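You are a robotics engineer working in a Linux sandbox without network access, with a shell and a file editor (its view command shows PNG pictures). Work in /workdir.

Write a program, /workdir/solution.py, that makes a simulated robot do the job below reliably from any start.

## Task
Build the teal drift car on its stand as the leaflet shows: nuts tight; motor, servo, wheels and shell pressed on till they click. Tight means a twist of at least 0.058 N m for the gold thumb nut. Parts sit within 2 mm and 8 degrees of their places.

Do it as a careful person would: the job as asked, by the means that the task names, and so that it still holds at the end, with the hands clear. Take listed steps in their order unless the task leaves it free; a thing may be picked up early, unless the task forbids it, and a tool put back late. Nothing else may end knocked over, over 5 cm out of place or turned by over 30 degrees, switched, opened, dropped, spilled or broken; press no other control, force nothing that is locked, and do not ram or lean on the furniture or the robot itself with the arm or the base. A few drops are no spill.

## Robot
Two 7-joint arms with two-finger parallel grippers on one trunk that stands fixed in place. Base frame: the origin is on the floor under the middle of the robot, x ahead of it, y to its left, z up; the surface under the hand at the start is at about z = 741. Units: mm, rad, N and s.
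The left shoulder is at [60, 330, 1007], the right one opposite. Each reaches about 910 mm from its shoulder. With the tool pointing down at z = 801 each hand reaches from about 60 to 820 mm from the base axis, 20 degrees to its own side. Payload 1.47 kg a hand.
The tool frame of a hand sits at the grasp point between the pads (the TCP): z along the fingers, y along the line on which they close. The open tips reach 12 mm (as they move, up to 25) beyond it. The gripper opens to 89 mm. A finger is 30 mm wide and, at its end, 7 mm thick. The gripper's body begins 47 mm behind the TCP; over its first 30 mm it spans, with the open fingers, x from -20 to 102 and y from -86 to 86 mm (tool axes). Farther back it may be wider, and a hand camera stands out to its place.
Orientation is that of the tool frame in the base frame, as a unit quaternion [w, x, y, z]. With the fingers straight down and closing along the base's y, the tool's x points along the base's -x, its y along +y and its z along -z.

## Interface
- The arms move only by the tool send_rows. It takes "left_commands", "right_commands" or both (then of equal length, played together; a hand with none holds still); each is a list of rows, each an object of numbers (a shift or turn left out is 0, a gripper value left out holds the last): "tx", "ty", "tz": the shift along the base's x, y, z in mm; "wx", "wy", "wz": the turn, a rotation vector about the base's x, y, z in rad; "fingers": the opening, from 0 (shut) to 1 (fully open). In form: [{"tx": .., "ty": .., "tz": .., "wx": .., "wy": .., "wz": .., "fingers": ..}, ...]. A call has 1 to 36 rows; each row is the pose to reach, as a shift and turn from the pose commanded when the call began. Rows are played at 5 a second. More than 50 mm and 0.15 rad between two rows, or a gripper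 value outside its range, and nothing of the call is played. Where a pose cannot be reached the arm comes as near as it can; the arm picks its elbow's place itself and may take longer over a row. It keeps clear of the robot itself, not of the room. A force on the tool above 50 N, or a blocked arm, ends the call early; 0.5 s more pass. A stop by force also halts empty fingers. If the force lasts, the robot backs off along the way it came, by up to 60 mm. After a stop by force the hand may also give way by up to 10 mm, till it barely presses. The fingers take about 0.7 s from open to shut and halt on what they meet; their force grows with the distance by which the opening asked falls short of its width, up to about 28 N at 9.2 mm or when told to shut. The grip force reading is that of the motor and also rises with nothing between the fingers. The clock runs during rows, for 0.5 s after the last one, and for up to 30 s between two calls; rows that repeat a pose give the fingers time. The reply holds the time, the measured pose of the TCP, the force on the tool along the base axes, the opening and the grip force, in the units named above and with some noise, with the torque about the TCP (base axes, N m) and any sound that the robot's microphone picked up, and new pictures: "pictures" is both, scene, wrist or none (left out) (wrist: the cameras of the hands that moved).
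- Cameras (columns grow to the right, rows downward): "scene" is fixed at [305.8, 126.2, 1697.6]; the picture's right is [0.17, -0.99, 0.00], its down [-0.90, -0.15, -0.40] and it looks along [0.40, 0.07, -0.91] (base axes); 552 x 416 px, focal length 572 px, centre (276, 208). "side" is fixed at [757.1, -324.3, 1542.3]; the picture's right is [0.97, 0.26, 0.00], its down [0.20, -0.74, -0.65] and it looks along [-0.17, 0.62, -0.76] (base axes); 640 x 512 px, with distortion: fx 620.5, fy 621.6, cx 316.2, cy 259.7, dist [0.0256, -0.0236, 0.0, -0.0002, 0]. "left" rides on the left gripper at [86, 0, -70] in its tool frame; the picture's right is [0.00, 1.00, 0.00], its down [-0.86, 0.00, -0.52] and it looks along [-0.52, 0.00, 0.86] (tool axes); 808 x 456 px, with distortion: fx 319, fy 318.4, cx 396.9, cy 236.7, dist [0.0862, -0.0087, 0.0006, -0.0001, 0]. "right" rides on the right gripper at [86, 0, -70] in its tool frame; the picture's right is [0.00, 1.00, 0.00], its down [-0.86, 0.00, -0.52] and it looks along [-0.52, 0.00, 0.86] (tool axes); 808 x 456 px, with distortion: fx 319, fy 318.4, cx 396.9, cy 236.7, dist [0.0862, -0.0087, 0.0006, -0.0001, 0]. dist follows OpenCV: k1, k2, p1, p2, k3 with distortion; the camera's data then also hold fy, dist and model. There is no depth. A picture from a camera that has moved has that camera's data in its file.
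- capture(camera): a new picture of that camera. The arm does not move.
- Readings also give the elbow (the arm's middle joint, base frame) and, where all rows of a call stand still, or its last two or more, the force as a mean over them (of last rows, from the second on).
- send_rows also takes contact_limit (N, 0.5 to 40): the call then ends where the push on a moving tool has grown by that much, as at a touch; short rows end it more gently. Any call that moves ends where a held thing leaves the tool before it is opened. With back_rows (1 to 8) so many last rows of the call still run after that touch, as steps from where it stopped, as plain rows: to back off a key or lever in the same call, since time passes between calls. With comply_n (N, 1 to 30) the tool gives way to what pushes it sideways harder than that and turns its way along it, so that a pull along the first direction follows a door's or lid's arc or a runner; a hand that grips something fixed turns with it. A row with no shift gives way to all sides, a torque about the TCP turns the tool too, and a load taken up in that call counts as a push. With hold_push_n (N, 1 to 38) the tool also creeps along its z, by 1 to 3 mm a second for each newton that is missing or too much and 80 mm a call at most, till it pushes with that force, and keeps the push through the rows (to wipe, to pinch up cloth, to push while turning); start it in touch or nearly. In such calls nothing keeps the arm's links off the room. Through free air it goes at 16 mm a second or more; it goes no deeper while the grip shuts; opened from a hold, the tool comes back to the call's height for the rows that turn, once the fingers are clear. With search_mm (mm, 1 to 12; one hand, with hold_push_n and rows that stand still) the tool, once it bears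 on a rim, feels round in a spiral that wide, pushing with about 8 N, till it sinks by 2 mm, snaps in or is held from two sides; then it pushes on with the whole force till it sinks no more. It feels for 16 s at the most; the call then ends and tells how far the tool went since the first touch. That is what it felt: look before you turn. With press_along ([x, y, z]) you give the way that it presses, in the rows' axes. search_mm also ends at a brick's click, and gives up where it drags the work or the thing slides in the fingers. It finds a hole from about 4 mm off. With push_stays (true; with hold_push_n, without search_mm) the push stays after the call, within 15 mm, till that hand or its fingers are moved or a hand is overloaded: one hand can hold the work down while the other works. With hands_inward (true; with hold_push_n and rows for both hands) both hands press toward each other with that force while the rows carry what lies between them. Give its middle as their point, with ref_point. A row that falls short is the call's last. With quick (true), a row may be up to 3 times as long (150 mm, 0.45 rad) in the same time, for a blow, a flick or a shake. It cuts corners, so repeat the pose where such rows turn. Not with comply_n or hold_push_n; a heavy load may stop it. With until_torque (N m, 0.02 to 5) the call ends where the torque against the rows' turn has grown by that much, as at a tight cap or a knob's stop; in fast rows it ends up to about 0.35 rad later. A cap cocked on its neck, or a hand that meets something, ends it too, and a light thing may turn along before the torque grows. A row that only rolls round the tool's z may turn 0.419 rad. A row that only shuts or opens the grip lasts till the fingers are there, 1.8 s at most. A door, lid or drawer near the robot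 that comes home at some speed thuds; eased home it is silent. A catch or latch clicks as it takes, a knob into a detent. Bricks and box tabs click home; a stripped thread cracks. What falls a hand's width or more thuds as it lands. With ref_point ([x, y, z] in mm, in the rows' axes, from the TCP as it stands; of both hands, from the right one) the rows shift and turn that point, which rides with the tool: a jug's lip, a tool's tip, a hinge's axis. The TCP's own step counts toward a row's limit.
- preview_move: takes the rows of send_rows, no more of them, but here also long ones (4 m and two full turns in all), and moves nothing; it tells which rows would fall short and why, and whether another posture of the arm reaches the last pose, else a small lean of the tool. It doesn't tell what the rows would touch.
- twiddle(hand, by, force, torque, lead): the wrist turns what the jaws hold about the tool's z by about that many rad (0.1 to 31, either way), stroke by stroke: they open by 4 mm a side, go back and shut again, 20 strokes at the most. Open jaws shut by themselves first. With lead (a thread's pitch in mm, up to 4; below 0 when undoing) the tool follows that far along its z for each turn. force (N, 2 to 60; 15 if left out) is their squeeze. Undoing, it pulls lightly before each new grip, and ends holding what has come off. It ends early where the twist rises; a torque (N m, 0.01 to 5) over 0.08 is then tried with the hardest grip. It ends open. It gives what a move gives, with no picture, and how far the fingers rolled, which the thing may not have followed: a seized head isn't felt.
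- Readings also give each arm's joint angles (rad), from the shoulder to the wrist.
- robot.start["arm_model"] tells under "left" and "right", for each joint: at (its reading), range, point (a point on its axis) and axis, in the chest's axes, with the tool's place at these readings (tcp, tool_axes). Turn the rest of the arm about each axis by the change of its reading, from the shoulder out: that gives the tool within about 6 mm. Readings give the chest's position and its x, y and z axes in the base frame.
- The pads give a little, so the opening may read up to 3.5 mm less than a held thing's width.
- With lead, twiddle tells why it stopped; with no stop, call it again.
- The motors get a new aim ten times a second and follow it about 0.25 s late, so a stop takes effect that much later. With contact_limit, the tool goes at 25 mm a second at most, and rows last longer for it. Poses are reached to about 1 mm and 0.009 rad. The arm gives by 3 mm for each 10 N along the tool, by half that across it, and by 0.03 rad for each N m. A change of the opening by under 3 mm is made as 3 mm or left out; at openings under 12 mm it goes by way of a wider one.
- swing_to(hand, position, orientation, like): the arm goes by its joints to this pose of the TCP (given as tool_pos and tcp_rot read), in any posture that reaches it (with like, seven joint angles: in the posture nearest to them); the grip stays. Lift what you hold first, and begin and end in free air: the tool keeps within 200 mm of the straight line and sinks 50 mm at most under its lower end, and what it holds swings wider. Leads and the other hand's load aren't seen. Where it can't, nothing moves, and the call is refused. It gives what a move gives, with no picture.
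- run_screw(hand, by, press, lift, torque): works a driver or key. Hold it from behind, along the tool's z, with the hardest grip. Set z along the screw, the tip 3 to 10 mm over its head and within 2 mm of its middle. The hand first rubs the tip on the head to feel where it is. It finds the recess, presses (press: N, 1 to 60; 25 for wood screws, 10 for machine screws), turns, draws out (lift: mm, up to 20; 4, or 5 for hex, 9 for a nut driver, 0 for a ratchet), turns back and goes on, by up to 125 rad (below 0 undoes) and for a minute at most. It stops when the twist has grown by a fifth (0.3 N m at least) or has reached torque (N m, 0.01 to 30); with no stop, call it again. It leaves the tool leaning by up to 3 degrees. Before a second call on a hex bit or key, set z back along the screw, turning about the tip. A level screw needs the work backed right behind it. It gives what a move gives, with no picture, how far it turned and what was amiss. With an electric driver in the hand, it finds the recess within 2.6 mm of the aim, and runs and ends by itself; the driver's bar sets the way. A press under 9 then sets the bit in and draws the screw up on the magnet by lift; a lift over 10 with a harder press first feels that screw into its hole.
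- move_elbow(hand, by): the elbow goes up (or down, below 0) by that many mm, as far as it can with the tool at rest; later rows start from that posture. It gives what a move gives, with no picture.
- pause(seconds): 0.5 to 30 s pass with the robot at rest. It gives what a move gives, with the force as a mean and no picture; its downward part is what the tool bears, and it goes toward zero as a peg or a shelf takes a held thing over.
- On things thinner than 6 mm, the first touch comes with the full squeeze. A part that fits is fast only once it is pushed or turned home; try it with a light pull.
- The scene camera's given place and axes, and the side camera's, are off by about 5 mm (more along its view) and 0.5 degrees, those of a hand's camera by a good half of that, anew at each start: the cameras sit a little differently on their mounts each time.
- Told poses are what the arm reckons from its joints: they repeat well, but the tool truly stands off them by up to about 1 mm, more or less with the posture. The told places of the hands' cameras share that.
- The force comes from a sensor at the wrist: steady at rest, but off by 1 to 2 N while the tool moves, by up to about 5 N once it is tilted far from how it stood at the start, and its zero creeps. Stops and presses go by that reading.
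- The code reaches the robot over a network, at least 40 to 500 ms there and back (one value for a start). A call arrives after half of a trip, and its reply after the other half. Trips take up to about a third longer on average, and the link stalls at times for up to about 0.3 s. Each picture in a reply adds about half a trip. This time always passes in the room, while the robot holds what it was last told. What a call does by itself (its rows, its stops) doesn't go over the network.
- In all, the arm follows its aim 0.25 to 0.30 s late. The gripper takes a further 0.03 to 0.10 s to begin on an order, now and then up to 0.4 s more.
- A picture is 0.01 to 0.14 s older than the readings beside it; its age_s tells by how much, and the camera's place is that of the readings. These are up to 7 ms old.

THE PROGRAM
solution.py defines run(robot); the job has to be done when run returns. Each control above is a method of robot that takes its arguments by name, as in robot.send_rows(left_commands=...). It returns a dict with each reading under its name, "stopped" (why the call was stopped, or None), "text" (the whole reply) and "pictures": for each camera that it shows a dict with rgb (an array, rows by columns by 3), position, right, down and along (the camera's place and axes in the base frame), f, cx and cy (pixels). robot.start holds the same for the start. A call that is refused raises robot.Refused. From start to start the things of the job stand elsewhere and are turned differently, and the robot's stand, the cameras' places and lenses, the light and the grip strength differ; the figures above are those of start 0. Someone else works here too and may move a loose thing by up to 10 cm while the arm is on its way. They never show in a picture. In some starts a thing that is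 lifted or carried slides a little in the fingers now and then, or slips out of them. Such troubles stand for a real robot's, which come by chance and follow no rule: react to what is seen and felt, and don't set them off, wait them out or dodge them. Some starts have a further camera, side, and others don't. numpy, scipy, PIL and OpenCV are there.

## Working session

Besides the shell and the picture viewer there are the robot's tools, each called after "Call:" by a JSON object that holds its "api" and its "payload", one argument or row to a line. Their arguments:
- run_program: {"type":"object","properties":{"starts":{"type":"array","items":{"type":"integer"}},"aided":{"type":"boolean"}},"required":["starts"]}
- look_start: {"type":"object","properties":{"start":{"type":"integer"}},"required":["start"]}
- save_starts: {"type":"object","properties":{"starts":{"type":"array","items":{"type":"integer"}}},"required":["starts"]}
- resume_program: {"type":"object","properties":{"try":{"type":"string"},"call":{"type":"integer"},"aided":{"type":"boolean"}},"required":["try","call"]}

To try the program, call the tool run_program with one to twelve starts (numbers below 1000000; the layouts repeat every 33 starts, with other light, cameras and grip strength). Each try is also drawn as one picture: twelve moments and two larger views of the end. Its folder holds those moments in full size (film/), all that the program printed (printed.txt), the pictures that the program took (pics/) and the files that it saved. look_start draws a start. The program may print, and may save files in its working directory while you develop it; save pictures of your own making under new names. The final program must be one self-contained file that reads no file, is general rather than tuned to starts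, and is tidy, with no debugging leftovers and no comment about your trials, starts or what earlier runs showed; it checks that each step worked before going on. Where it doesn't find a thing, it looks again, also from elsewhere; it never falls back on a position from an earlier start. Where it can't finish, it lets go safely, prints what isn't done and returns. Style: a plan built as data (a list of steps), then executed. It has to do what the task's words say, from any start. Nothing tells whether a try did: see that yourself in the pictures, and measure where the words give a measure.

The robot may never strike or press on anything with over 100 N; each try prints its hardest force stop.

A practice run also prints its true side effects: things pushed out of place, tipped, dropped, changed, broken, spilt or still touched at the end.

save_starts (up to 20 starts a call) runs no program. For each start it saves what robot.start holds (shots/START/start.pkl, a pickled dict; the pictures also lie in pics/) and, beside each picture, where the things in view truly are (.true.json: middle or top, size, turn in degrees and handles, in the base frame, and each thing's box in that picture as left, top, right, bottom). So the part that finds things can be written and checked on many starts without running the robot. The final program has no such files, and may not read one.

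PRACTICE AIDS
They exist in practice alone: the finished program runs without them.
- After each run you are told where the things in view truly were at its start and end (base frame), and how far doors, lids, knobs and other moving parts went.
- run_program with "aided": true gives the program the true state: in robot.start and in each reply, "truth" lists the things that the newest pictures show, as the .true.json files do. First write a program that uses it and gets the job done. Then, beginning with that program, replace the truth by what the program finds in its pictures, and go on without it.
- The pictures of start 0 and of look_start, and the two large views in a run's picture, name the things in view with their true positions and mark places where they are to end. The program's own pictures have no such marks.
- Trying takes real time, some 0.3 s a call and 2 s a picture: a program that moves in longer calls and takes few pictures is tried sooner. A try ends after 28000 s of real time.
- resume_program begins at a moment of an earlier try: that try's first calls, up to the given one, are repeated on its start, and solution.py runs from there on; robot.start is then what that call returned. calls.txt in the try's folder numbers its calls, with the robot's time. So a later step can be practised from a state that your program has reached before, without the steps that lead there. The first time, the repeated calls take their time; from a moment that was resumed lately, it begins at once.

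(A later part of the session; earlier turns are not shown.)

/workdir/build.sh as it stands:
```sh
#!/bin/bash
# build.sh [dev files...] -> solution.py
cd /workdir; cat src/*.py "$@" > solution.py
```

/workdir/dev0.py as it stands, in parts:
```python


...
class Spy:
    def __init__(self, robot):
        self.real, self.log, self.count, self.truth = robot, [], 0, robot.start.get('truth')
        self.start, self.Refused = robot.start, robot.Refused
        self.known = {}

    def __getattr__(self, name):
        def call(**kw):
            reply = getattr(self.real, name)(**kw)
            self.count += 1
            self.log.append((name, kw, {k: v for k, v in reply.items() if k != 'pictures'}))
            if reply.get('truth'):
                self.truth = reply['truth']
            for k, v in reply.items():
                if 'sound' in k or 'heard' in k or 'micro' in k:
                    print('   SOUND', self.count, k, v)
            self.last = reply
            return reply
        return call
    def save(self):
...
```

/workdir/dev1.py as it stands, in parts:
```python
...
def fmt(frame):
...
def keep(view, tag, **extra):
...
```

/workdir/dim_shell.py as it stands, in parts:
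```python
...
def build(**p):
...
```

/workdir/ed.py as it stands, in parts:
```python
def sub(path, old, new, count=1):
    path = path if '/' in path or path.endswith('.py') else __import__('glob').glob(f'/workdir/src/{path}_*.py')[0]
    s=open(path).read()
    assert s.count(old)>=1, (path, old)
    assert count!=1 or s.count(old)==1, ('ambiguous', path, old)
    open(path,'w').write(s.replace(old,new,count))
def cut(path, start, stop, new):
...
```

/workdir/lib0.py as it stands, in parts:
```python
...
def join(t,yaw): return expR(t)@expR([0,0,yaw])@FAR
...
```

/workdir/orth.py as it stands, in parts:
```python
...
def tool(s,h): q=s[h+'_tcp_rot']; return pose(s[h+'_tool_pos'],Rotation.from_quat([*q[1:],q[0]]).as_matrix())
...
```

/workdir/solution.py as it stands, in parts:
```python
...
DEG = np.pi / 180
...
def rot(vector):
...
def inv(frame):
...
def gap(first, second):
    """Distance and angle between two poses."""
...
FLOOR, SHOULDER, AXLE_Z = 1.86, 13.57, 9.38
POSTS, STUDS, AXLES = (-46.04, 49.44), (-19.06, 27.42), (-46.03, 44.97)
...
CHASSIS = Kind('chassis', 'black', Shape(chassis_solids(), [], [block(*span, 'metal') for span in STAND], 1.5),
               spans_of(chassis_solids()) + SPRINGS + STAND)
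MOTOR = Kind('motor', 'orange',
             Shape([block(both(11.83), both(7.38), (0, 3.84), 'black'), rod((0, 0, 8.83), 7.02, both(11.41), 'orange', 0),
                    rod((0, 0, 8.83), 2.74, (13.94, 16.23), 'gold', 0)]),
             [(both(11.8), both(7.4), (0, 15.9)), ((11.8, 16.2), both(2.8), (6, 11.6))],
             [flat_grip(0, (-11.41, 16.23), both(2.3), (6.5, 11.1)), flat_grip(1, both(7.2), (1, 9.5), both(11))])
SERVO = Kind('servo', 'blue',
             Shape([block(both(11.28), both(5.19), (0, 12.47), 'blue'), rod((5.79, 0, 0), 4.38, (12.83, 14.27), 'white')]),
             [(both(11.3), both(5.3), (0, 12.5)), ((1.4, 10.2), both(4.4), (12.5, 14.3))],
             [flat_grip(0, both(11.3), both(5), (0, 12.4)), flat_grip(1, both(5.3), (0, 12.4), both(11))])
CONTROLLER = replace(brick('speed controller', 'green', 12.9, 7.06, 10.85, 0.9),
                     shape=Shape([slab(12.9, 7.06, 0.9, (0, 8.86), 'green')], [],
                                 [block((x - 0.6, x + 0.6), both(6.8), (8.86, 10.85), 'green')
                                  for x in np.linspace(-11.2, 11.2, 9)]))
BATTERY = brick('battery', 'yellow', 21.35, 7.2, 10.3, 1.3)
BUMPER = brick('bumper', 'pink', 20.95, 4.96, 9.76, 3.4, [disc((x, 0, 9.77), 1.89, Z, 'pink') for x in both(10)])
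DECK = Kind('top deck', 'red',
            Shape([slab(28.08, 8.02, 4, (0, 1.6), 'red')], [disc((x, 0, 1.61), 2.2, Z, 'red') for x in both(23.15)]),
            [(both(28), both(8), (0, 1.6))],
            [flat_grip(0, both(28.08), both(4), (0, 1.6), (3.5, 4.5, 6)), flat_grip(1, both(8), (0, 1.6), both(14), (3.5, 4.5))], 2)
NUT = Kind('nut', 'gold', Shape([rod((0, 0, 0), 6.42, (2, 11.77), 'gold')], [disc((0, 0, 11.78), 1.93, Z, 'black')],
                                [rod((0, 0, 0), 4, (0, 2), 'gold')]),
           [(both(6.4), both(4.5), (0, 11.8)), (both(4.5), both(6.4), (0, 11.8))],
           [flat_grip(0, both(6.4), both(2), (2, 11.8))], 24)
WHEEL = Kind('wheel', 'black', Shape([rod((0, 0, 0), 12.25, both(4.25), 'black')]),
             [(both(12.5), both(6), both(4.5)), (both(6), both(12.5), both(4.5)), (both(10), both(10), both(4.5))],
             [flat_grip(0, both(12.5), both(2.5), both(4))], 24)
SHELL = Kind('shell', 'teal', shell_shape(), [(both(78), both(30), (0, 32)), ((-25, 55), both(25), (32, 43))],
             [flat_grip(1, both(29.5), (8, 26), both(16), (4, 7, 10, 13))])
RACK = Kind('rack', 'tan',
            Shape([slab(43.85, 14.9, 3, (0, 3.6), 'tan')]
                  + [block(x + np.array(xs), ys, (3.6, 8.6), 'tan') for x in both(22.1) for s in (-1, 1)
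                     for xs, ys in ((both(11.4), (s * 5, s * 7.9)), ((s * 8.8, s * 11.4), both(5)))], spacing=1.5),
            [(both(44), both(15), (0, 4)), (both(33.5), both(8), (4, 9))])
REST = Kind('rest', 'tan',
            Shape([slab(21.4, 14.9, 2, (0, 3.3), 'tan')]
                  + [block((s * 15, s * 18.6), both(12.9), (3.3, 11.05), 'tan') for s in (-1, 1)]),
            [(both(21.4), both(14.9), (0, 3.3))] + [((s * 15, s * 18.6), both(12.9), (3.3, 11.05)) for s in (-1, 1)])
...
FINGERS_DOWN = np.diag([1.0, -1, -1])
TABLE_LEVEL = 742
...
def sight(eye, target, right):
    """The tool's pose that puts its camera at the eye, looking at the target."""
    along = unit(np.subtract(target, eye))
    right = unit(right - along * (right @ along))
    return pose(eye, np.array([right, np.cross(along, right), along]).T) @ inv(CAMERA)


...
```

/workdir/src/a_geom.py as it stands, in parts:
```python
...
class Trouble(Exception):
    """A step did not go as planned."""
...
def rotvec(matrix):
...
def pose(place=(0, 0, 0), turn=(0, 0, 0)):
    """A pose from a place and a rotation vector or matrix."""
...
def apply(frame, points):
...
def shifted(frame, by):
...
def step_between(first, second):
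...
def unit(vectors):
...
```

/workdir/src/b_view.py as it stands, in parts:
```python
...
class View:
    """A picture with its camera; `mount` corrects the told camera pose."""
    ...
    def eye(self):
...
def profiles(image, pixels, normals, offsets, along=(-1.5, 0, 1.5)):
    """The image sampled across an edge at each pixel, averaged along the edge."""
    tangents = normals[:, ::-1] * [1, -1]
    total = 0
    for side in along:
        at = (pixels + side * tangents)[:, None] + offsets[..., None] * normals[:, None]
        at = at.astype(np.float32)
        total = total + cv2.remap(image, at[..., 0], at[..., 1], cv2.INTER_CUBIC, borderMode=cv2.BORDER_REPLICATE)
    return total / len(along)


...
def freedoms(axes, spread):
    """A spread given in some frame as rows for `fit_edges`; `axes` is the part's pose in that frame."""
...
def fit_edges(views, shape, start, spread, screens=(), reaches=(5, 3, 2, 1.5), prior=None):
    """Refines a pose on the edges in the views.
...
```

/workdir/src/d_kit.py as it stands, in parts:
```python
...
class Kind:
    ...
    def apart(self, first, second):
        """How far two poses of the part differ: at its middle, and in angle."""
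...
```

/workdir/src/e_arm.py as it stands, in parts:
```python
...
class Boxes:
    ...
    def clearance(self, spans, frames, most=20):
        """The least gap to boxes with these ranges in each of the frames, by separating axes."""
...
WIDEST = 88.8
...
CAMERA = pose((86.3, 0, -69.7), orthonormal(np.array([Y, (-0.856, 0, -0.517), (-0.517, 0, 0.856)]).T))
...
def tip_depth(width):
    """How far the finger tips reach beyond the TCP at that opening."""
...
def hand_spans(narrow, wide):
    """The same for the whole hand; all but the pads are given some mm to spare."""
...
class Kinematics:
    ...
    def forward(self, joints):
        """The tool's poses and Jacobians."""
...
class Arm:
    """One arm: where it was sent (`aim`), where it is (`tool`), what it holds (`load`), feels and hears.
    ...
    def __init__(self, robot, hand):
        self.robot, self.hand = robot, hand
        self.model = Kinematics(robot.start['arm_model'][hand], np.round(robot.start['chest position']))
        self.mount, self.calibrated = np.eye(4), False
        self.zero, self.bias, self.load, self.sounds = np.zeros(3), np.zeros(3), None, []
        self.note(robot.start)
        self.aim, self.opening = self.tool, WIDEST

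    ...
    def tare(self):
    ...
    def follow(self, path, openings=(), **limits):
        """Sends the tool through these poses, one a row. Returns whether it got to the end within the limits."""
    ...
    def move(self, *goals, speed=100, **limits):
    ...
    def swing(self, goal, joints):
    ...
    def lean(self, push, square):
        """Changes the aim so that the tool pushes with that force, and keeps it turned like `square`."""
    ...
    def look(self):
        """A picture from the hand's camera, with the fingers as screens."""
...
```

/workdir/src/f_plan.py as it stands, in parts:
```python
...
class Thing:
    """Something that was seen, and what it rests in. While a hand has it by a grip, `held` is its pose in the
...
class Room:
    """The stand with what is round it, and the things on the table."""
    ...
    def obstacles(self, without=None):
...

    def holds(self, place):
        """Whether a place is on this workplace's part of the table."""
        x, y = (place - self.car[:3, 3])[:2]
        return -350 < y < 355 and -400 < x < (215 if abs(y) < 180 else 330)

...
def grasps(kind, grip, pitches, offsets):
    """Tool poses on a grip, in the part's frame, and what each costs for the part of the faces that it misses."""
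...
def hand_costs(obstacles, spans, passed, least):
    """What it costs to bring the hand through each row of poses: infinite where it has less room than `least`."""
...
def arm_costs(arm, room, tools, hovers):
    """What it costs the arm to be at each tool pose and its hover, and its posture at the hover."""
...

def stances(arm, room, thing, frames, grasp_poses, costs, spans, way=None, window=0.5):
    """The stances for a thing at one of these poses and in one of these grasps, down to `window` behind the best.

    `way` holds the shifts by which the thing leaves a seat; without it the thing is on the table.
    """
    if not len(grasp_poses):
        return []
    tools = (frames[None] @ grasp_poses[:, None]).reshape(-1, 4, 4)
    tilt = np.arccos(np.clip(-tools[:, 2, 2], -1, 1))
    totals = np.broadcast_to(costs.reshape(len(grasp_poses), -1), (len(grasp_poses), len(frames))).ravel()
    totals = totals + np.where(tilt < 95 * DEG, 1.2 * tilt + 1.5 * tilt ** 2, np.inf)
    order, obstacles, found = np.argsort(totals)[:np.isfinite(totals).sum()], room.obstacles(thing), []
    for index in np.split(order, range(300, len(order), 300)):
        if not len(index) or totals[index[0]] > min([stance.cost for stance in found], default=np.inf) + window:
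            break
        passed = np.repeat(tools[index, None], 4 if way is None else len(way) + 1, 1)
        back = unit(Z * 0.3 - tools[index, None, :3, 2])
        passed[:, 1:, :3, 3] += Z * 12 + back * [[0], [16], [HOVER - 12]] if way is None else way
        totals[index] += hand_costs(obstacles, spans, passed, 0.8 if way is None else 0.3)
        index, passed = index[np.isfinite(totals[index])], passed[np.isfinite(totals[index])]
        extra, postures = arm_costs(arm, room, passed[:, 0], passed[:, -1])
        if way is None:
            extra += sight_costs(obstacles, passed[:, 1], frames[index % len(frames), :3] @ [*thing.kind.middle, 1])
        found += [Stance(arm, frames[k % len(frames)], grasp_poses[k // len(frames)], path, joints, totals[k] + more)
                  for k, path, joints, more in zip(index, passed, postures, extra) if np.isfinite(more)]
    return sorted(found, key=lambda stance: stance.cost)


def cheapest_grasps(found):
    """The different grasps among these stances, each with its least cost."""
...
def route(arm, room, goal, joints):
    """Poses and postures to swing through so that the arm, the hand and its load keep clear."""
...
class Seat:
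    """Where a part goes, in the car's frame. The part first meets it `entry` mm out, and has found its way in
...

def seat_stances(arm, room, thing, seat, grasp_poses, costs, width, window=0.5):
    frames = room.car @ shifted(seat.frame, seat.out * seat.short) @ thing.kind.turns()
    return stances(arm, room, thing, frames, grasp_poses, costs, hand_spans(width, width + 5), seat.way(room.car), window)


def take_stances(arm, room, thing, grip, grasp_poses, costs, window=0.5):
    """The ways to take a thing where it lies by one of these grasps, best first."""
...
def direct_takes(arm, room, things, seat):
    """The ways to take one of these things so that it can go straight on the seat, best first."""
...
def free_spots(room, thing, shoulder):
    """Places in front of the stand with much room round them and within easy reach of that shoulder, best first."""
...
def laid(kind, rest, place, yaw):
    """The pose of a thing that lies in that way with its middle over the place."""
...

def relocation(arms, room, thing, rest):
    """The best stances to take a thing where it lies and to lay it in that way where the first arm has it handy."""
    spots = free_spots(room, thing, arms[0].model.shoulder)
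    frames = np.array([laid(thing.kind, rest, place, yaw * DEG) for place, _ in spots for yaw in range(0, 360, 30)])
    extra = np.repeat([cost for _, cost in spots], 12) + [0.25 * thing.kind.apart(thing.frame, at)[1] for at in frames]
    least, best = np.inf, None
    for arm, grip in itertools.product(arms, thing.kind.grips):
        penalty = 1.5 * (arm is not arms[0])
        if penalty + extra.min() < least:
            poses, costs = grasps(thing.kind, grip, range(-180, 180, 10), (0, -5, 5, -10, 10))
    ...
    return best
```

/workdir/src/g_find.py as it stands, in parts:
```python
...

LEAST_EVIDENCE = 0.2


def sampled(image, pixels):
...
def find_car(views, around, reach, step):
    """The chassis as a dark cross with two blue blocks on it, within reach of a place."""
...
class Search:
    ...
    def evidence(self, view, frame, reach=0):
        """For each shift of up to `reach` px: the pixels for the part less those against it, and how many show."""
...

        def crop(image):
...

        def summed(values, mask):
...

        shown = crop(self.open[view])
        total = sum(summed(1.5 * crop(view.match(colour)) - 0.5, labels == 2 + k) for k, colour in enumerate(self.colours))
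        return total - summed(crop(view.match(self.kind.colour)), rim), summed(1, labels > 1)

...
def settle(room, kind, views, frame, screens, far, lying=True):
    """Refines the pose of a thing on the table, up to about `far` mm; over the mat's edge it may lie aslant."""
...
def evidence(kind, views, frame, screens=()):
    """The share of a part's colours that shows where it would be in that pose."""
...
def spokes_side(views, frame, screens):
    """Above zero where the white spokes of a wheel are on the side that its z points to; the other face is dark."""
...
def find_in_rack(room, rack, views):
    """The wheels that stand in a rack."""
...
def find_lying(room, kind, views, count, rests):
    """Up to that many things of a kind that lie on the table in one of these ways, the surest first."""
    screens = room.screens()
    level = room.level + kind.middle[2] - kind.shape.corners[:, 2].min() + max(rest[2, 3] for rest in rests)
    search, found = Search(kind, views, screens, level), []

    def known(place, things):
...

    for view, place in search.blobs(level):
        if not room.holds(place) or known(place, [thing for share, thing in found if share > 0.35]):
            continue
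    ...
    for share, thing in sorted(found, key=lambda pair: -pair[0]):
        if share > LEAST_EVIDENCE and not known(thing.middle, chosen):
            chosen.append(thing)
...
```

```bash
cd /workdir && python3 - <<'EOF'
import sys; sys.path.insert(0,'/workdir')
from ed import *
sub('g', """        total = sum(summed(1.5 * crop(view.match(colour)) - 0.5, labels == 2 + k) for k, colour in enumerate(self.colours))
""", """        total = 0
        for k, colour in enumerate(self.colours):
            match = crop(view.match(colour))
            total += summed(match if colour in MIRRORING else 1.5 * match - 0.5, labels == 2 + k)
""")
sub('g', "LEAST_EVIDENCE = 0.2\n", "LEAST_EVIDENCE = 0.2\nMIRRORING = {'gold'}\n")
cut('f', "def relocation(", None, '''def lay_stances(arm, room, thing, rest, grip, grasp_poses, costs, shoulder):
    """The best ways to lay a thing down in that way, with room round it and handy for that shoulder."""
    spots = free_spots(room, thing, shoulder)
    frames = np.array([laid(thing.kind, rest, place, yaw * DEG) for place, _ in spots for yaw in range(0, 360, 30)])
    if not len(frames):
        return []
    extra = np.repeat([cost for _, cost in spots], 12) + [0.25 * thing.kind.apart(thing.frame, at)[1] for at in frames]
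    return stances(arm, room, thing, frames, grasp_poses, costs[:, None] + extra,
                   hand_spans(grip.width, grip.width + 8), window=0)


def relocation(arms, room, thing, rest):
    """The best stances to take a thing where it lies and to lay it in that way where the first arm has it handy."""
    least, best = np.inf, None
    for arm, grip in itertools.product(arms, thing.kind.grips):
        penalty = 1.5 * (arm is not arms[0])
        if penalty + 1.5 < least:
            poses, costs = grasps(thing.kind, grip, range(-180, 180, 10), (0, -5, 5, -10, 10))
            upward = abs(poses[:, :3, 2] @ rest[2, :3] + 1) < 0.5
            takes = take_stances(arm, room, thing, grip, poses[upward], costs[upward] + penalty, 0.8)
            lays = lay_stances(arm, room, thing, rest, grip, *cheapest_grasps(takes), arms[0].model.shoulder)
            if lays and lays[0].cost < least:
                least, best = lays[0].cost, (next(t for t in takes if np.allclose(t.grasp, lays[0].grasp)), lays[0])
    return best
''')
EOF
cat > src/h_steps.py <<'EOF'


# ---------------------------------------------------------------- looking round

def sight(eye, target, right):
    """The tool's pose that puts its camera at the eye, looking at the target."""
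    along = unit(np.subtract(target, eye))
    right = unit(right - along * (right @ along))
    return pose(eye, np.array([right, np.cross(along, right), along]).T) @ inv(CAMERA)


TABLE_SIGHTS = [sight((-130, 140, 215), (-155, 140, -55), -Y), sight((40, 130, 225), (40, 130, -55), -Y),
                sight((30, -130, 225), (30, -130, -55), -Y), sight((-130, -140, 215), (-155, -140, -55), -Y)]
CAR_SIGHTS = [sight((0, 75, 125), (0, 0, 0), X), sight((0, -75, 125), (0, 0, 0), -X)]
FURTHER_SIGHTS = [sight((-100, -250, 215), (-100, -280, -55), -Y), sight((-230, 0, 200), (-260, 0, -55), -Y),
                  sight((-170, 0, 130), (-60, 0, -55), -Y), sight((90, 220, 200), (170, 260, -55), -Y),
                  sight((110, 0, 190), (130, 0, -55), -Y), sight((40, -170, 200), (160, -240, -55), -Y)]
RIGHT_SIGHTS = [sight((-120, -200, 150), (-120, -200, -55), -Y), sight((-60, -200, 120), (-60, -240, -55), X),
                sight((-60, -270, 120), (-60, -200, -55), -X)]
STOCK = {SHELL: 1, DECK: 1, RACK: 2, REST: 1, BATTERY: 1, BUMPER: 1, CONTROLLER: 1, SERVO: 1, MOTOR: 1, NUT: 2, WHEEL: 4}


class Scout:
    """Moves the arms through the room, and keeps the room up to date from what they see."""

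    def __init__(self, robot):
        self.robot, self.room, self.fallen = robot, None, set()
        self.arms = self.left, self.right = Arm(robot, 'left'), Arm(robot, 'right')

    def travel(self, arm, goal, joints):
        """Swings an arm to a pose; with a load, a short way at a time."""
        for frame, posture in route(arm, self.room, goal, joints):
            places = arm.model.forward(np.linspace(arm.joints, posture, 9))[0][:, :3, 3]
            pieces = int(np.linalg.norm(np.diff(places, axis=0), axis=1).sum() // 70) + 1 if arm.load else 1
            postures = np.linspace(arm.joints, posture, pieces + 1)[1:]
            for piece in zip([*arm.model.forward(postures)[0][:-1], frame], postures):
                arm.swing(*piece)

    def go(self, arm, tool):
        """Takes the tool to a pose, if the arm can be there."""
        costs, postures = arm_costs(arm, self.room, tool[None], tool[None])
        if np.isfinite(costs[0]):
            self.travel(arm, tool, postures[0])
        return np.isfinite(costs[0])

    def park(self, arm):
        place = (400, -400, 1000) if arm is self.right else (400, self.room.car[1, 3] + 150, 1000)
        if np.linalg.norm(arm.tool[:3, 3] - place) > 10:
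            self.go(arm, pose(place, FINGERS_DOWN))

    def look_from(self, arm, sights):
        """Pictures from those of the sights, given from the car, that the arm can take."""
        if not arm.load and arm.opening < WIDEST:
            arm.grip(WIDEST)
        return [arm.look() for tool in sights if self.go(arm, shifted(tool, self.room.car[:3, 3]))]

    def calibrate(self, arm, sights):
        views = self.look_from(arm, sights)
        arm.mount, level, count = calibrate(views, self.room.level)
        if count < 200:
            raise Trouble('the grid of the mat does not show')
        for view in views:
            view.frame = view.told @ arm.mount
        arm.calibrated = True
        note('calibrated', arm.hand, step_between(np.eye(4), arm.mount), level, count, len(views))  # DEV
        return views, level

    def find_stand(self):
        """Finds the chassis, first roughly from the fixed camera, then from close by."""
        scene = View(self.robot.capture(camera='scene')['pictures']['scene'])
        car, _ = find_car([scene], (660, 150, TABLE_LEVEL + Room.STAND_HEIGHT), 180, 3)
        self.room = Room(pose((*car[:2, 3], TABLE_LEVEL + Room.STAND_HEIGHT)))
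        self.park(self.right)
        views, level = self.calibrate(self.left, TABLE_SIGHTS + CAR_SIGHTS)
        car, _ = find_car(views, (*car[:2, 3], level + Room.STAND_HEIGHT), 45, 1)
        car, share = fit_edges(views[-2:], CHASSIS.shape, car, (1, 1, 1, 0.5, 0.5, 1), reaches=(4, 3, 2, 1.5, 1.2))
        note('car', fmt(car), share)  # DEV
        if share < 0.5:
            raise Trouble('the chassis is not found')
        self.room.car, self.room.level = car, level
        self.take_stock(views)

    def rests(self, kind):
        return [rest for rest in kind.rests if kind in self.fallen or rest[2, 2] > 0.9]

    def take_stock(self, views=None):
        """Finds all that is not yet on the car. Where something is missing, it looks again from elsewhere."""
        room = self.room
        views = views or self.look_from(self.left, TABLE_SIGHTS + CAR_SIGHTS)
        for sights in ([], FURTHER_SIGHTS):
            views += self.look_from(self.left, sights)
            room.things = [thing for thing in room.things if thing.seat or thing is self.left.load]
            for kind, count in STOCK.items():
                for thing in find_lying(room, kind, views, count - room.count(kind), self.rests(kind)):
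                    room.things.append(thing)
                    if kind is RACK:
                        room.things += find_in_rack(room, thing, views)
                    elif kind is DECK and thing.frame[2, 3] > room.level + 6:
                        thing.support = Thing(REST, shifted(thing.frame, -DECK.rests[1][:3, 3]), list(views))
                        room.things.append(thing.support)
            note_stock(self, views)  # DEV
            if all(room.count(kind) >= count for kind, count in STOCK.items() if kind.grips):
                return

    def confirm(self, thing, view):
        """Checks from close by that a thing lies where it was seen, and which way round."""
        room, kind, support = self.room, thing.kind, thing.support
        screens = [screen for screen in room.screens(thing) if not support or screen[1] is not support.frame]
        if evidence(kind, [view], thing.frame, screens) < LEAST_EVIDENCE / 2:
            raise Trouble(f'the {kind.name} is not where it was')
        views = thing.views = thing.views + [view]
        if kind is WHEEL and support:
            before = support.frame
            support.frame = settle(room, RACK, support.views + [view], before, room.screens(support), 2)
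            for wheel in room.things:
                if wheel.support is support:
                    wheel.frame = support.frame @ inv(before) @ wheel.frame
        else:
            about = pose(thing.middle)
            starts = [thing.frame] + [about @ pose(turn=Z * np.pi) @ inv(about) @ thing.frame] * (kind.spins == 1)
            options = [settle(room, kind, views, frame, screens, 2.5) for frame in starts]
            note('  options', [round(evidence(kind, [view], frame, screens), 2) for frame in options])  # DEV
            thing.frame = max(options, key=lambda frame: evidence(kind, [view], frame, screens))
            if support:
                support.frame = shifted(thing.frame, -DECK.rests[1][:3, 3])
        if kind is WHEEL and spokes_side(views, thing.frame, screens) < -0.03:
            thing.frame = thing.frame @ OVER

    def refit_car(self, view):
        """The chassis as it shows in this view; it has some play on its stand."""
        load = self.left.load
        screens = [(thing.kind.shape, thing.frame) for thing in self.room.things if thing.seat]
        screens += [(load.kind.shape, view.tool @ load.held)] if load else []
        car, share = fit_edges([view], CHASSIS.shape, self.room.car, (0.5, 0.5, 0.3, 0.2, 0.2, 0.5), screens, (4, 3, 2, 1.5))
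        note('  car', step_between(self.room.car, car), share)  # DEV
        return car if share > 0.4 else self.room.car


# ---------------------------------------------------------------- handling parts

IN_HAND = (0.25, 0.5, 2, 0.5, 2.5, 2)
PROBES = [(0, 0), (1.2, 0), (-1.2, 0), (0, 1.2), (0, -1.2), (2.4, 0), (-2.4, 0),
          (1.4, 1.4), (-1.4, -1.4), (1.4, -1.4), (-1.4, 1.4), (0, 0)]


def squared(held, grip):
    """The pose that a thing takes between the pads: in their middle, its faces flat on them."""
    across, middle = held[:3, grip.axis], grip.face.mean(0)
    turn = rot(np.cross(across, Y * np.sign(across[1]))) @ held[:3, :3]
    return pose(apply(held, middle) * [1, 0, 1] - turn @ middle, turn)


class Handler(Scout):
    """Takes parts, lays them down and brings them to their seats."""

    def refit_load(self, arm):
        """Looks how the load sits in the fingers now."""
        thing, view = arm.load, arm.look()
        start = view.tool @ thing.held
        frame, share = fit_edges([view], thing.kind.shape, start, freedoms(thing.held, IN_HAND))
        note('  held', (inv(view.tool) @ frame)[:3, 3] - thing.held[:3, 3], rotvec(inv(view.tool) @ frame @ inv(thing.held)) * 100, share, evidence(thing.kind, [view], frame), arm.width)  # DEV
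        keep(view, 'held', kind=thing.kind.name, at=frame, before=start)  # DEV
        thing.frame = frame
        return view, inv(view.tool) @ frame

    def take(self, stance):
        """Takes a thing where it lies. Returns False where a close look calls for another stance."""
        arm, thing, grip, room = stance.arm, stance.thing, stance.grip, self.room
        note_take(self, stance)  # DEV
        arm.grip(stance.opening)
        self.travel(arm, stance.path[-1], stance.joints)
        thing.frame = stance.frame
        self.confirm(thing, arm.look())
        note('  hover', step_between(stance.frame, thing.frame))  # DEV
        keep(thing.views[-1], 'hover', kind=thing.kind.name, at=thing.frame)  # DEV
        path = thing.frame @ inv(stance.frame) @ stance.path
        clear = hand_costs(room.obstacles(thing), hand_spans(grip.width, stance.opening), path[None], 0)
        if gap(thing.frame, stance.frame)[1] > 0.2 or not np.isfinite(clear[0]):
            return False
        arm.tare()
        if not arm.move(path[2], path[1], contact_limit=5):
            raise Trouble('the hand met something')
        spread = freedoms(thing.frame, (1, 1, 0.1, 0.1, 0.1, 2))
        view, before = arm.look(), thing.frame
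        thing.frame, share = fit_edges([view], thing.kind.shape, thing.frame, spread, room.screens(thing), (3, 2, 1.5))
        note('  near', step_between(before, thing.frame), share)  # DEV
        keep(view, 'near', kind=thing.kind.name, at=thing.frame)  # DEV
        path = thing.frame @ inv(stance.frame) @ stance.path
        arm.tare()
        arm.move(path[0], speed=20, contact_limit=4)
        reached = gap(arm.tool, path[0])[0] < 2
        note('  down', step_between(path[0], arm.tool), arm.force, arm.stopped and 'stop')  # DEV
        if reached:
            arm.grip(grip.width - 10)
        if not reached or not -5 < arm.width - grip.width < 3:
            note('  width', arm.width)  # DEV
            arm.grip(stance.opening)
            arm.move(*path[1:])
            raise Trouble(f'the fingers missed the {thing.kind.name}')
        thing.held, thing.grip = squared(inv(arm.tool) @ thing.frame, grip), grip
        thing.support, thing.views, arm.load = None, [], thing
        arm.move(*path[1:], speed=60)
        return True

    def let_go(self, arm, spare):
        thing, arm.load = arm.load, None
        arm.grip(max(arm.width, thing.grip.width) + spare)
        thing.held = None

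    def lay(self, stance):
        """Lays the load down, by touch."""
        arm, thing = stance.arm, stance.arm.load
        self.travel(arm, stance.path[-1], stance.joints)
        _, held = self.refit_load(arm)
        goal = stance.frame @ inv(held)
        arm.tare()
        if arm.move(shifted(goal, 8 * Z), contact_limit=5):
            arm.tare()
            arm.move(shifted(goal, -2 * Z), speed=12, contact_limit=2.5)
        note('  laid', step_between(goal, arm.tool), arm.force, arm.stopped and 'stop')  # DEV
        path = goal @ inv(stance.path[0]) @ stance.path[1:]
        if arm.tool[2, 3] > goal[2, 3] + 4:
            arm.move(*path)
            raise Trouble('something lies where the part was to be laid')
        thing.frame = shifted(stance.frame, (arm.tool - goal)[:3, 3] * [1, 1, 0])
        self.let_go(arm, 8)
        arm.move(*path, speed=60)

    def put_down(self, arm):
        """Lays the load on the table, whichever way up the grasp allows."""
        thing = arm.load
        for rest in thing.kind.rests:
            lays = lay_stances(arm, self.room, thing, rest, thing.grip, inv(thing.held)[None], np.zeros(1),
                               self.left.model.shoulder)
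            if lays and not rest[2, 3]:
                return self.lay(lays[0])
        raise Trouble(f'there is no place to lay the {thing.kind.name}')

    def relocate(self, take, lay):
        if take.arm is self.right:
            self.park(self.left)
            if not self.right.calibrated:
                self.calibrate(self.right, RIGHT_SIGHTS)
        if self.take(take):
            self.lay(lay)
        self.park(self.right)

    def fetch(self, seat):
        """Gets a part for the seat into the left hand. One that lies awkwardly is first laid somewhere better."""
        room, moved = self.room, False
        for _ in range(6):
            things = [thing for thing in room.things if thing.kind is seat.kind and not thing.seat]
            if not things:
                raise Trouble(f'no {seat.kind.name} is in sight')
            takes = direct_takes(self.left, room, things, seat)
            moves = None
            if not takes or (takes[0].cost > 4.3 and not moved):
                rests = [rest for rest in seat.kind.rests if not rest[2, 3]][:1 if takes else None]
                options = (relocation(self.arms, room, thing, rest) for rest in rests for thing in things)
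                moves = next(filter(None, options), None)
            if moves and not (takes and takes[0].cost < moves[0].cost + 1.5):
                note(' relocating to', fmt(moves[1].frame), moves[1].cost, takes[0].cost if takes else None)  # DEV
                self.relocate(*moves)
                moved = True
            elif not takes:
                break
            elif self.take(takes[0]):
                return
        raise Trouble(f'the {seat.kind.name} cannot be taken')

    def feel(self, seat, goal, out):
        """Moves the load in along the way out till it bears. Returns how far out it still is."""
        arm = self.left

        def depth():
            return (arm.tool - goal)[:3, 3] @ out

        arm.tare()
        if not arm.move(shifted(goal, out * (seat.short or -1)), speed=8, contact_limit=3):
            for _ in range(4):
                if depth() < seat.short + 0.5 or arm.force @ out > 0.7 * seat.push:
                    break
                arm.lean(-out * seat.push, goal)
        note('  felt', (arm.tool - goal)[:3, 3], arm.force, arm.sounds)  # DEV
        return depth()

    def insert(self, seat):
        """Brings the load over its seat by sight and into it by feel. Returns the seat's pose and the tool's there."""
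        arm, thing, room = self.left, self.left.load, self.room
        options = seat_stances(arm, room, thing, seat, inv(thing.held)[None], np.zeros(1), thing.grip.width, least=-1)
        if not options:
            self.put_down(arm)
            raise Trouble(f'the {thing.kind.name} sits badly in the fingers')
        stance, way, out = options[0], seat.way(room.car), room.car[:3, :3] @ seat.out
        place = inv(room.car) @ shifted(stance.frame, -out * seat.short)
        self.travel(arm, stance.path[-1], stance.joints)
        for _ in range(2):
            view, held = self.refit_load(arm)
            frame = self.refit_car(view) @ place
            goal = frame @ inv(held)
            arm.move(shifted(goal, way[1]), speed=40)
        thing.held = held
        checkpoint(self, 'over')  # DEV
        doubt = unit(np.cross(out, np.cross(view.eye - frame[:3, 3], out)))
        depths, arm.sounds = [], []
        for along, across in PROBES:
            aim = shifted(goal, along * doubt + across * np.cross(out, doubt))
            if depths:
                arm.move(shifted(arm.tool, out * (seat.entry + 1.5 - depths[-1])), shifted(aim, way[1]), speed=25)
            depths.append(self.feel(seat, aim, out))
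            if depths[-1] < seat.caught or depths[-1] < np.median(depths) - 1.6 or arm.clicked:
                return frame, aim
        arm.move(shifted(arm.tool, out * (seat.entry + 2.5 - depths[-1])), stance.path[-1], speed=40)
        raise Trouble(f'the {thing.kind.name} does not find its seat')

    def inspect(self, thing, frame):
        """Checks that a part that was let go lies in that pose; where one view leaves doubt, more are taken."""
        kind, views = thing.kind, [self.left.look()]
        screens = [(other.kind.shape, other.frame) for other in self.room.things if other.seat and other is not thing]
        for sights, most in (([], 0.75), (CAR_SIGHTS, 1)):
            views += self.look_from(self.left, sights)
            thing.frame, share = fit_edges(views, kind.shape, frame, (2, 2, 1.5, 5, 5, 5), screens, (7, 5, 3, 2, 1.5))
            distance, angle = kind.apart(frame, thing.frame)
            note('  inspect', thing.frame[:3, 3] - frame[:3, 3], round(distance, 2), round(angle / DEG, 1), share, evidence(kind, views, thing.frame, screens))  # DEV
            keep(views[-1], 'inspect', kind=kind.name, at=thing.frame, before=frame)  # DEV
            if distance < 2.6 * most and angle < 7 * DEG * most and evidence(kind, views, thing.frame, screens) > LEAST_EVIDENCE:
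                return
        thing.seat = None
        raise Trouble(f'the {kind.name} does not sit right')


# ---------------------------------------------------------------- making parts fast

TIGHT = 0.1


class Builder(Handler):
    """Carries out steps."""

    def push_till_click(self, square, way, most):
        """Pushes harder and harder till it clicks, then eases off."""
        arm = self.left
        for push in range(8, most + 1, 4):
            if arm.clicked:
                break
            arm.lean(way * push, square)
            note('  push', push, (arm.tool - square)[:3, 3], arm.force, arm.sounds)  # DEV
        arm.lean(0 * way, square)
        return arm.clicked

    def push_home(self, step, goal):
        """Clicks a part home while the fingers hold it."""
        way = self.room.car[:3, :3] @ step.seat.out
        if not self.push_till_click(goal, -way, 28):
            self.left.move(*[shifted(goal, by) for by in step.seat.way(self.room.car)], speed=25)
            raise Trouble(f'the {step.seat.kind.name} does not click')

    def press_home(self, step, thing):
        """Clicks a part home under the tips of the shut fingers."""
        arm = self.left
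        if arm.clicked:
            return
        yaws, offsets = range(0, 360, 15), np.array([0, -3, 3, -6, 6])
        poses = np.array([pose(step.point + Z * (tip_depth(0) - 0.5), rot(Z * yaw * DEG) @ FINGERS_DOWN) @ pose(X * offset)
                          for yaw in yaws for offset in offsets])
        options = stances(arm, self.room, thing, thing.frame[None], poses, np.tile(abs(offsets) / 12, len(yaws)),
                          hand_spans(0, 0), np.outer((5, 12, 25), Z))
        if not options:
            raise Trouble(f'the {thing.kind.name} cannot be pressed')
        path = options[0].path
        arm.grip(0)
        self.travel(arm, path[-1], options[0].joints)
        arm.look()
        arm.move(path[1])
        arm.tare()
        arm.move(shifted(path[0], -Z), speed=8, contact_limit=3)
        clicked = self.push_till_click(arm.tool, -Z, 32)
        arm.move(path[2], path[3], speed=40)
        if not clicked:
            raise Trouble(f'the {thing.kind.name} does not click')

    def screw_down(self, step, thing):
        """Turns a nut, stroke by stroke within the room that the fingers have, till it is tight."""
        arm, grip, room = self.left, NUT.grips[0], self.room
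        options = seat_stances(arm, room, thing, step.seat, *grasps(NUT, grip, (0,), (0,)), grip.width)
        if not options:
            raise Trouble('the nut cannot be turned')
        stance, opening = options[0], grip.width + 5
        arm.grip(opening)
        self.travel(arm, stance.path[-1], stance.joints)
        goal = self.refit_car(arm.look()) @ inv(room.car) @ stance.path[0]
        rolls = np.arange(-15, 16) / 10
        free = room.obstacles(thing).clearance(hand_spans(grip.width, opening), np.array([
            stance.path[0] @ pose(turn=Z * roll) for roll in rolls])) > 0.5
        wrist = stance.joints[6] + rolls * np.sign(arm.model.axes[6] @ arm.model.tool[:3, 2])
        free &= abs(wrist) < arm.model.limits[6, 1] - 0.15
        low = max(rolls[~free & (rolls < 0)], default=-1.6) + 0.1
        high = min(rolls[~free & (rolls > 0)], default=1.6) - 0.1
        note('  rolls', low, high, fmt(stance.grasp))  # DEV
        checkpoint(self, 'screw')  # DEV

        def turned(start, stop, pace):
            return [goal @ pose(turn=Z * roll) for roll in np.linspace(start, stop, int(abs(stop - start) / pace) + 2)[1:]]

        arm.move(goal @ pose(turn=Z * low), speed=25)
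        for stroke in range(int(60 / (high - low))):
            arm.grip(grip.width - 5)
            before = arm.torque  # DEV
            tight = not arm.follow(turned(low, high, 0.15), until_torque=TIGHT)
            note('  stroke', stroke, (arm.tool - goal)[:3, 3], arm.force, before, arm.torque, arm.width, self.robot.last['left_grip_force'], arm.stopped, arm.sounds)  # DEV
            arm.grip(opening)
            if tight:
                return arm.move(shifted(arm.aim, 30 * Z), speed=40)
            arm.follow(turned(high, low, 0.4))
        arm.move(shifted(arm.aim, 30 * Z), speed=40)
        raise Trouble('the nut does not come tight')

    def put_on(self, step):
        """Fetches a part, sets it on its seat and lets go of it."""
        arm, seat = self.left, step.seat
        if not arm.load:
            self.fetch(seat)
        thing = arm.load
        frame, goal = self.insert(seat)
        if step.held:
            step.held(self, step, goal)
        else:
            arm.lean(0 * Z, goal)
        self.let_go(arm, 5)
        thing.seat, thing.frame = seat, frame
        arm.move(shifted(arm.aim, 35 * Z), speed=40)
        self.inspect(thing, shifted(frame, Z * step.proud))
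        thing.frame = frame
        return thing

    def recover(self, kind):
        """Gets the hands clear after a mishap, and finds out where everything is now."""
        self.fallen.add(kind)
        for arm in self.arms:
            if arm.tool[2, 3] < self.room.car[2, 3] + 70:
                arm.move(shifted(arm.tool, 30 * Z), speed=40, contact_limit=8)
        if self.right.load:
            self.put_down(self.right)
        self.park(self.right)
        if not self.left.load:
            self.take_stock()

    def carry_out(self, step, attempts=6):
        for attempt in range(attempts):
            try:
                if attempt:
                    self.recover(step.seat.kind)
                if attempt and attempt % 2 == 0 and self.left.load:
                    self.put_down(self.left)
                thing = next((thing for thing in self.room.things if thing.seat is step.seat), None) or self.put_on(step)
                if step.after:
                    step.after(self, step, thing)
                return True
            except Trouble as trouble:
                print(f'{step.text}: {trouble}')
                note('TROUBLE', trouble)  # DEV
        return False


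# ---------------------------------------------------------------- the plan

@dataclass
class Step:
    """A step of the leaflet: where its part goes, and what makes it fast while `held` or `after` letting go.
    Till then it stands `proud` of its seat; `point` is where to press it."""
    text: str
    seat: Seat
    held: object = None
    after: object = None
    proud: float = 0
    point: tuple = (0, 0, 0)


def across_car(x):
    return pose((x, 0, FLOOR), -Z * np.pi / 2)


PLAN = [
    Step('press the motor in', Seat(MOTOR, across_car(62.47), 3.5, 2.7), after=Builder.press_home, proud=1.4, point=(0, 0, 15.85)),
    Step('press the servo in', Seat(SERVO, across_car(-32.07), 3.5, 2.7), after=Builder.press_home, proud=1.4, point=(2, 0, 14.27)),
    Step('set the speed controller in', Seat(CONTROLLER, across_car(12.9), 3.5, 2)),
    Step('set the battery in', Seat(BATTERY, across_car(-5.6), 3.5, 2)),
    Step('set the bumper on its pins', Seat(BUMPER, across_car(-67.55), 11, 5, push=6)),
    Step('set the top deck on its studs', Seat(DECK, pose((np.mean(STUDS), 0, SHOULDER)), 10, 7.3, short=6, grips=2,
                                               pitches=range(-35, 36, 5), offsets=range(-8, 9, 2), push=3)),
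    *[Step(f'tighten the {end} nut', Seat(NUT, pose((x, 0, 15.2)), 8.2, 6.2, pitches=(0,), offsets=(0,), push=3),
           after=Builder.screw_down, proud=4.1) for end, x in zip(('front', 'rear'), STUDS)],
    *[Step(f'press the {end} {side} wheel on',
           Seat(WHEEL, pose((x, s * 26, AXLE_Z), -s * X * np.pi / 2), 6, 3.4, out=s * Y, pitches=range(-130, 131, 10),
                offsets=(0, -4, 4, -8, 8, -10, 10)), held=Builder.push_home)
      for side, s in (('right', 1), ('left', -1)) for end, x in zip(('front', 'rear'), AXLES)],
    Step('press the shell on', Seat(SHELL, pose((-2.1, 0, 4)), 14, 6, offsets=(0, -8, 8)), held=Builder.push_home)]


def run(robot):
    builder, left_to_do = Builder(robot), list(PLAN)
    builder.find_stand()
    while left_to_do and builder.carry_out(left_to_do[0]):
        left_to_do.pop(0)
    builder.park(builder.left)
    for step in left_to_do:
        print(f'not done: {step.text}')
EOF
python3 - <<'EOF'
import sys; sys.path.insert(0,'/workdir')
from ed import *
sub('f', "    def holds(self, place):", '''    def count(self, kind):
        return sum(thing.kind is kind for thing in self.things)

    def holds(self, place):''')
sub('f', "def stances(arm, room, thing, frames, grasp_poses, costs, spans, way=None, window=0.5):", "def stances(arm, room, thing, frames, grasp_poses, costs, spans, way=None, window=0.5, least=0.3):")
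sub('f', "hand_costs(obstacles, spans, passed, 0.8 if way is None else 0.3)", "hand_costs(obstacles, spans, passed, least + 0.5 * (way is None))")
sub('f', "def seat_stances(arm, room, thing, seat, grasp_poses, costs, width, window=0.5):", "def seat_stances(arm, room, thing, seat, grasp_poses, costs, width, window=0.5, least=0.3):")
sub('f', "    return stances(arm, room, thing, frames, grasp_poses, costs, hand_spans(width, width + 5), seat.way(room.car), window)", "    return stances(arm, room, thing, frames, grasp_poses, costs, hand_spans(width, width + 5), seat.way(room.car),\n                   window, least)")
sub('g', '''    screens = room.screens()
    level = room.level + kind.middle''', '''    if count <= 0:
        return []
    screens = room.screens()
    level = room.level + kind.middle''')
EOF
cat > dev1.py.new <<'EOF'


def note(*words):
    text = ' '.join(f'{w:.2f}' if isinstance(w, (float, np.floating)) else str(w) for w in words)
    spy = getattr(note, 'spy', None)
    if spy is None: return
    with open('notes.txt', 'a') as f: f.write(f'[{spy.count} {spy.time:.0f}s] {text}\n')


def note_stock(job, views):
    for v in views: keep(v, 'survey', level=job.room.level, car=job.room.car, width=job.left.width)
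    note('stock', ' '.join(f'{t.kind.name[:5]}({t.middle[0]:.0f},{t.middle[1]:.0f},{t.middle[2]:.0f}{"" if t.frame[2,2]>.9 or t.support else " TIPPED"})' for t in job.room.things if not t.seat))


def note_take(job, st):
    g = st.grasp; loc = (st.grip.face.mean(0) - g[:3, 3]) @ g[:3, :3]
    note(f' take {st.thing.kind.name} {st.arm.hand} at {st.thing.middle} cost {st.cost:.1f} axis {st.grip.axis} off {-loc[0]:.0f} depth {tip_depth(st.grip.width)-loc[2]:.1f} tilt {np.degrees(np.arccos(min(1,-st.path[0][2,2]))):.0f} open +{st.opening-st.grip.width:.0f}')


def all_kinds(): return {k.name: k for k in list(globals().values()) if isinstance(k, Kind)}


def checkpoint(job, tag):
    spy = job.robot; th = job.room.things
    st = dict(car=job.room.car, level=job.room.level, fallen=[k.name for k in job.fallen], step=getattr(spy, 'step', 0), model=spy.start['arm_model'], count=spy.count,
              things=[dict(kind=t.kind.name, frame=t.frame, held=t.held, support=th.index(t.support) if t.support in th else None, grip=next((k for k, g in enumerate(t.kind.grips) if g is t.grip), None),
                           seat=next((k for k, s in enumerate(PLAN) if s.seat is t.seat), None)) for t in th],
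              arms={a.hand: dict(mount=a.mount, calibrated=a.calibrated, bias=a.bias, aim=a.aim, opening=a.opening, zero=a.zero, sounds=list(a.sounds), load=th.index(a.load) if a.load else None) for a in job.arms})
    pickle.dump(st, open(f'state_{spy.count:04d}_{tag}.pkl', 'wb'))


def restore(robot, path):
    st = pickle.load(open(path, 'rb'))
    robot.start = dict(robot.start, arm_model=st['model']); robot.count = st['count']
    robot.start['chest position'] = [0, 0, 1007]
    job = Builder(robot); kinds = all_kinds()
    job.room = Room(st['car']); job.room.level = st['level']; job.fallen = {kinds[n] for n in st['fallen']}
    th = job.room.things = [Thing(kinds[d['kind']], d['frame'], held=d['held'], grip=None if d['grip'] is None else kinds[d['kind']].grips[d['grip']], seat=None if d['seat'] is None else PLAN[d['seat']].seat) for d in st['things']]
    for t, d in zip(th, st['things']): t.support = None if d['support'] is None else th[d['support']]
    for a in job.arms:
        d = st['arms'][a.hand]
        for k, v in d.items(): setattr(a, k, v)
        a.load = None if d['load'] is None else th[d['load']]
        a.note(robot.start)
    return job, st['step']


real_run, real_carry = run, Builder.carry_out


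def dev_carry(self, step, *a, **k):
    self.robot.step = next(k for k, s in enumerate(PLAN) if s is step)
    note('==', step.text); checkpoint(self, f'step{self.robot.step}')
    return real_carry(self, step, *a, **k)


Builder.carry_out = dev_carry


def run(robot):
    robot = note.spy = Spy(robot); t0 = time.time()
    try:
        globals().get('experiment', real_run)(robot)
    except Exception:
        traceback.print_exc(file=sys.stdout); note(traceback.format_exc())
    note('END cpu', time.process_time(), 'wall', time.time() - t0)
    robot.save()
EOF
cp dev1.py dev_truth.py; mv dev1.py.new dev2.py
python3 - <<'EOF'
import sys; sys.path.insert(0,'/workdir')
from ed import *
sub('dev0.py', "self.known = {}", "self.time, self.last = 0, robot.start")
sub('dev0.py', """            for k, v in reply.items():
                if 'sound' in k or 'heard' in k or 'micro' in k:
                    print('   SOUND', self.count, k, v)
            self.last = reply
""", """            if 'left_tool_pos' in reply:
                self.last, self.time = reply, reply['time_s']
            if reply.get('heard'): note('   HEARD', reply['heard'])
""")
EOF
rm dev_truth.py; cat dev1.py | tail -15; ./build.sh dev0.py dev1.py dev2.py && python3 -c "import solution"; python3 ft.py runs/017_start8 | cut -c1-400
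```

```text
def start_number():
    return int(os.getcwd().split('start')[-1].split('_')[0])


def fmt(frame):
    return f'{frame[:3,3]} {rotvec(frame)/DEG}'


def keep(view, tag, **extra):
    keep.n = getattr(keep, 'n', 0) + 1
    pickle.dump(dict(rgb=view.rgb, told=view.told, frame=view.frame, tool=view.tool, focal=view.focal, centre=view.centre, dist=view.dist, tag=tag, **extra), open(f'view{keep.n:03d}.pkl', 'wb'))


runs/017_start8 [655.29 124.36 797.03] 0.76 [656. 125.]
shel[0.8s] 0.73:1.2/1 | top [0.5s] 0.82:1.3/1 | rack[1.2s] 0.58:0.5/0 0.53:0.8/0 | batt[0.3s] 0.68:0.9/0 | bump[0.4s] 0.90:0.8/0 | spee[0.3s] 0.84:0.4/1 | serv[0.2s] 0.78:0.9/1 | moto[0.5s] 0.61:1.1/1 | nut[1.8s] 0.79:0.4/0 0.43:0.6/0 0.32:129.9/0 0.30:8.7/0 0.29:210.6/0 0.28:179.0/0 0.26:189.0/0 0.21:181.6/0 | 
   wheel ev 0.59 (empty -0.47) side 0.11 err 0.8/0   wheel ev 0.56 (empty -0.47) side 0.09 err 0.8/0   wheel ev 0.73 (empty -0.39) side 0.24 err 1.1/0   wheel ev 0.73 (empty -0.39) side 0.16 err 0.7/0
```

```bash
cd /workdir && python3 - <<'EOF'
import sys; sys.path.insert(0,'/workdir')
from ed import *
sub('g', "        if share > LEAST_EVIDENCE and not known(thing.middle, chosen):", "        if share > GOOD_EVIDENCE and not known(thing.middle, chosen):")
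sub('g', "if share > 0.35]", "if share > GOOD_EVIDENCE]")
sub('g', "LEAST_EVIDENCE = 0.2\n", "LEAST_EVIDENCE, GOOD_EVIDENCE = 0.2, 0.35\n")
EOF
./build.sh dev0.py dev1.py dev2.py
```

```text
(no output)
```

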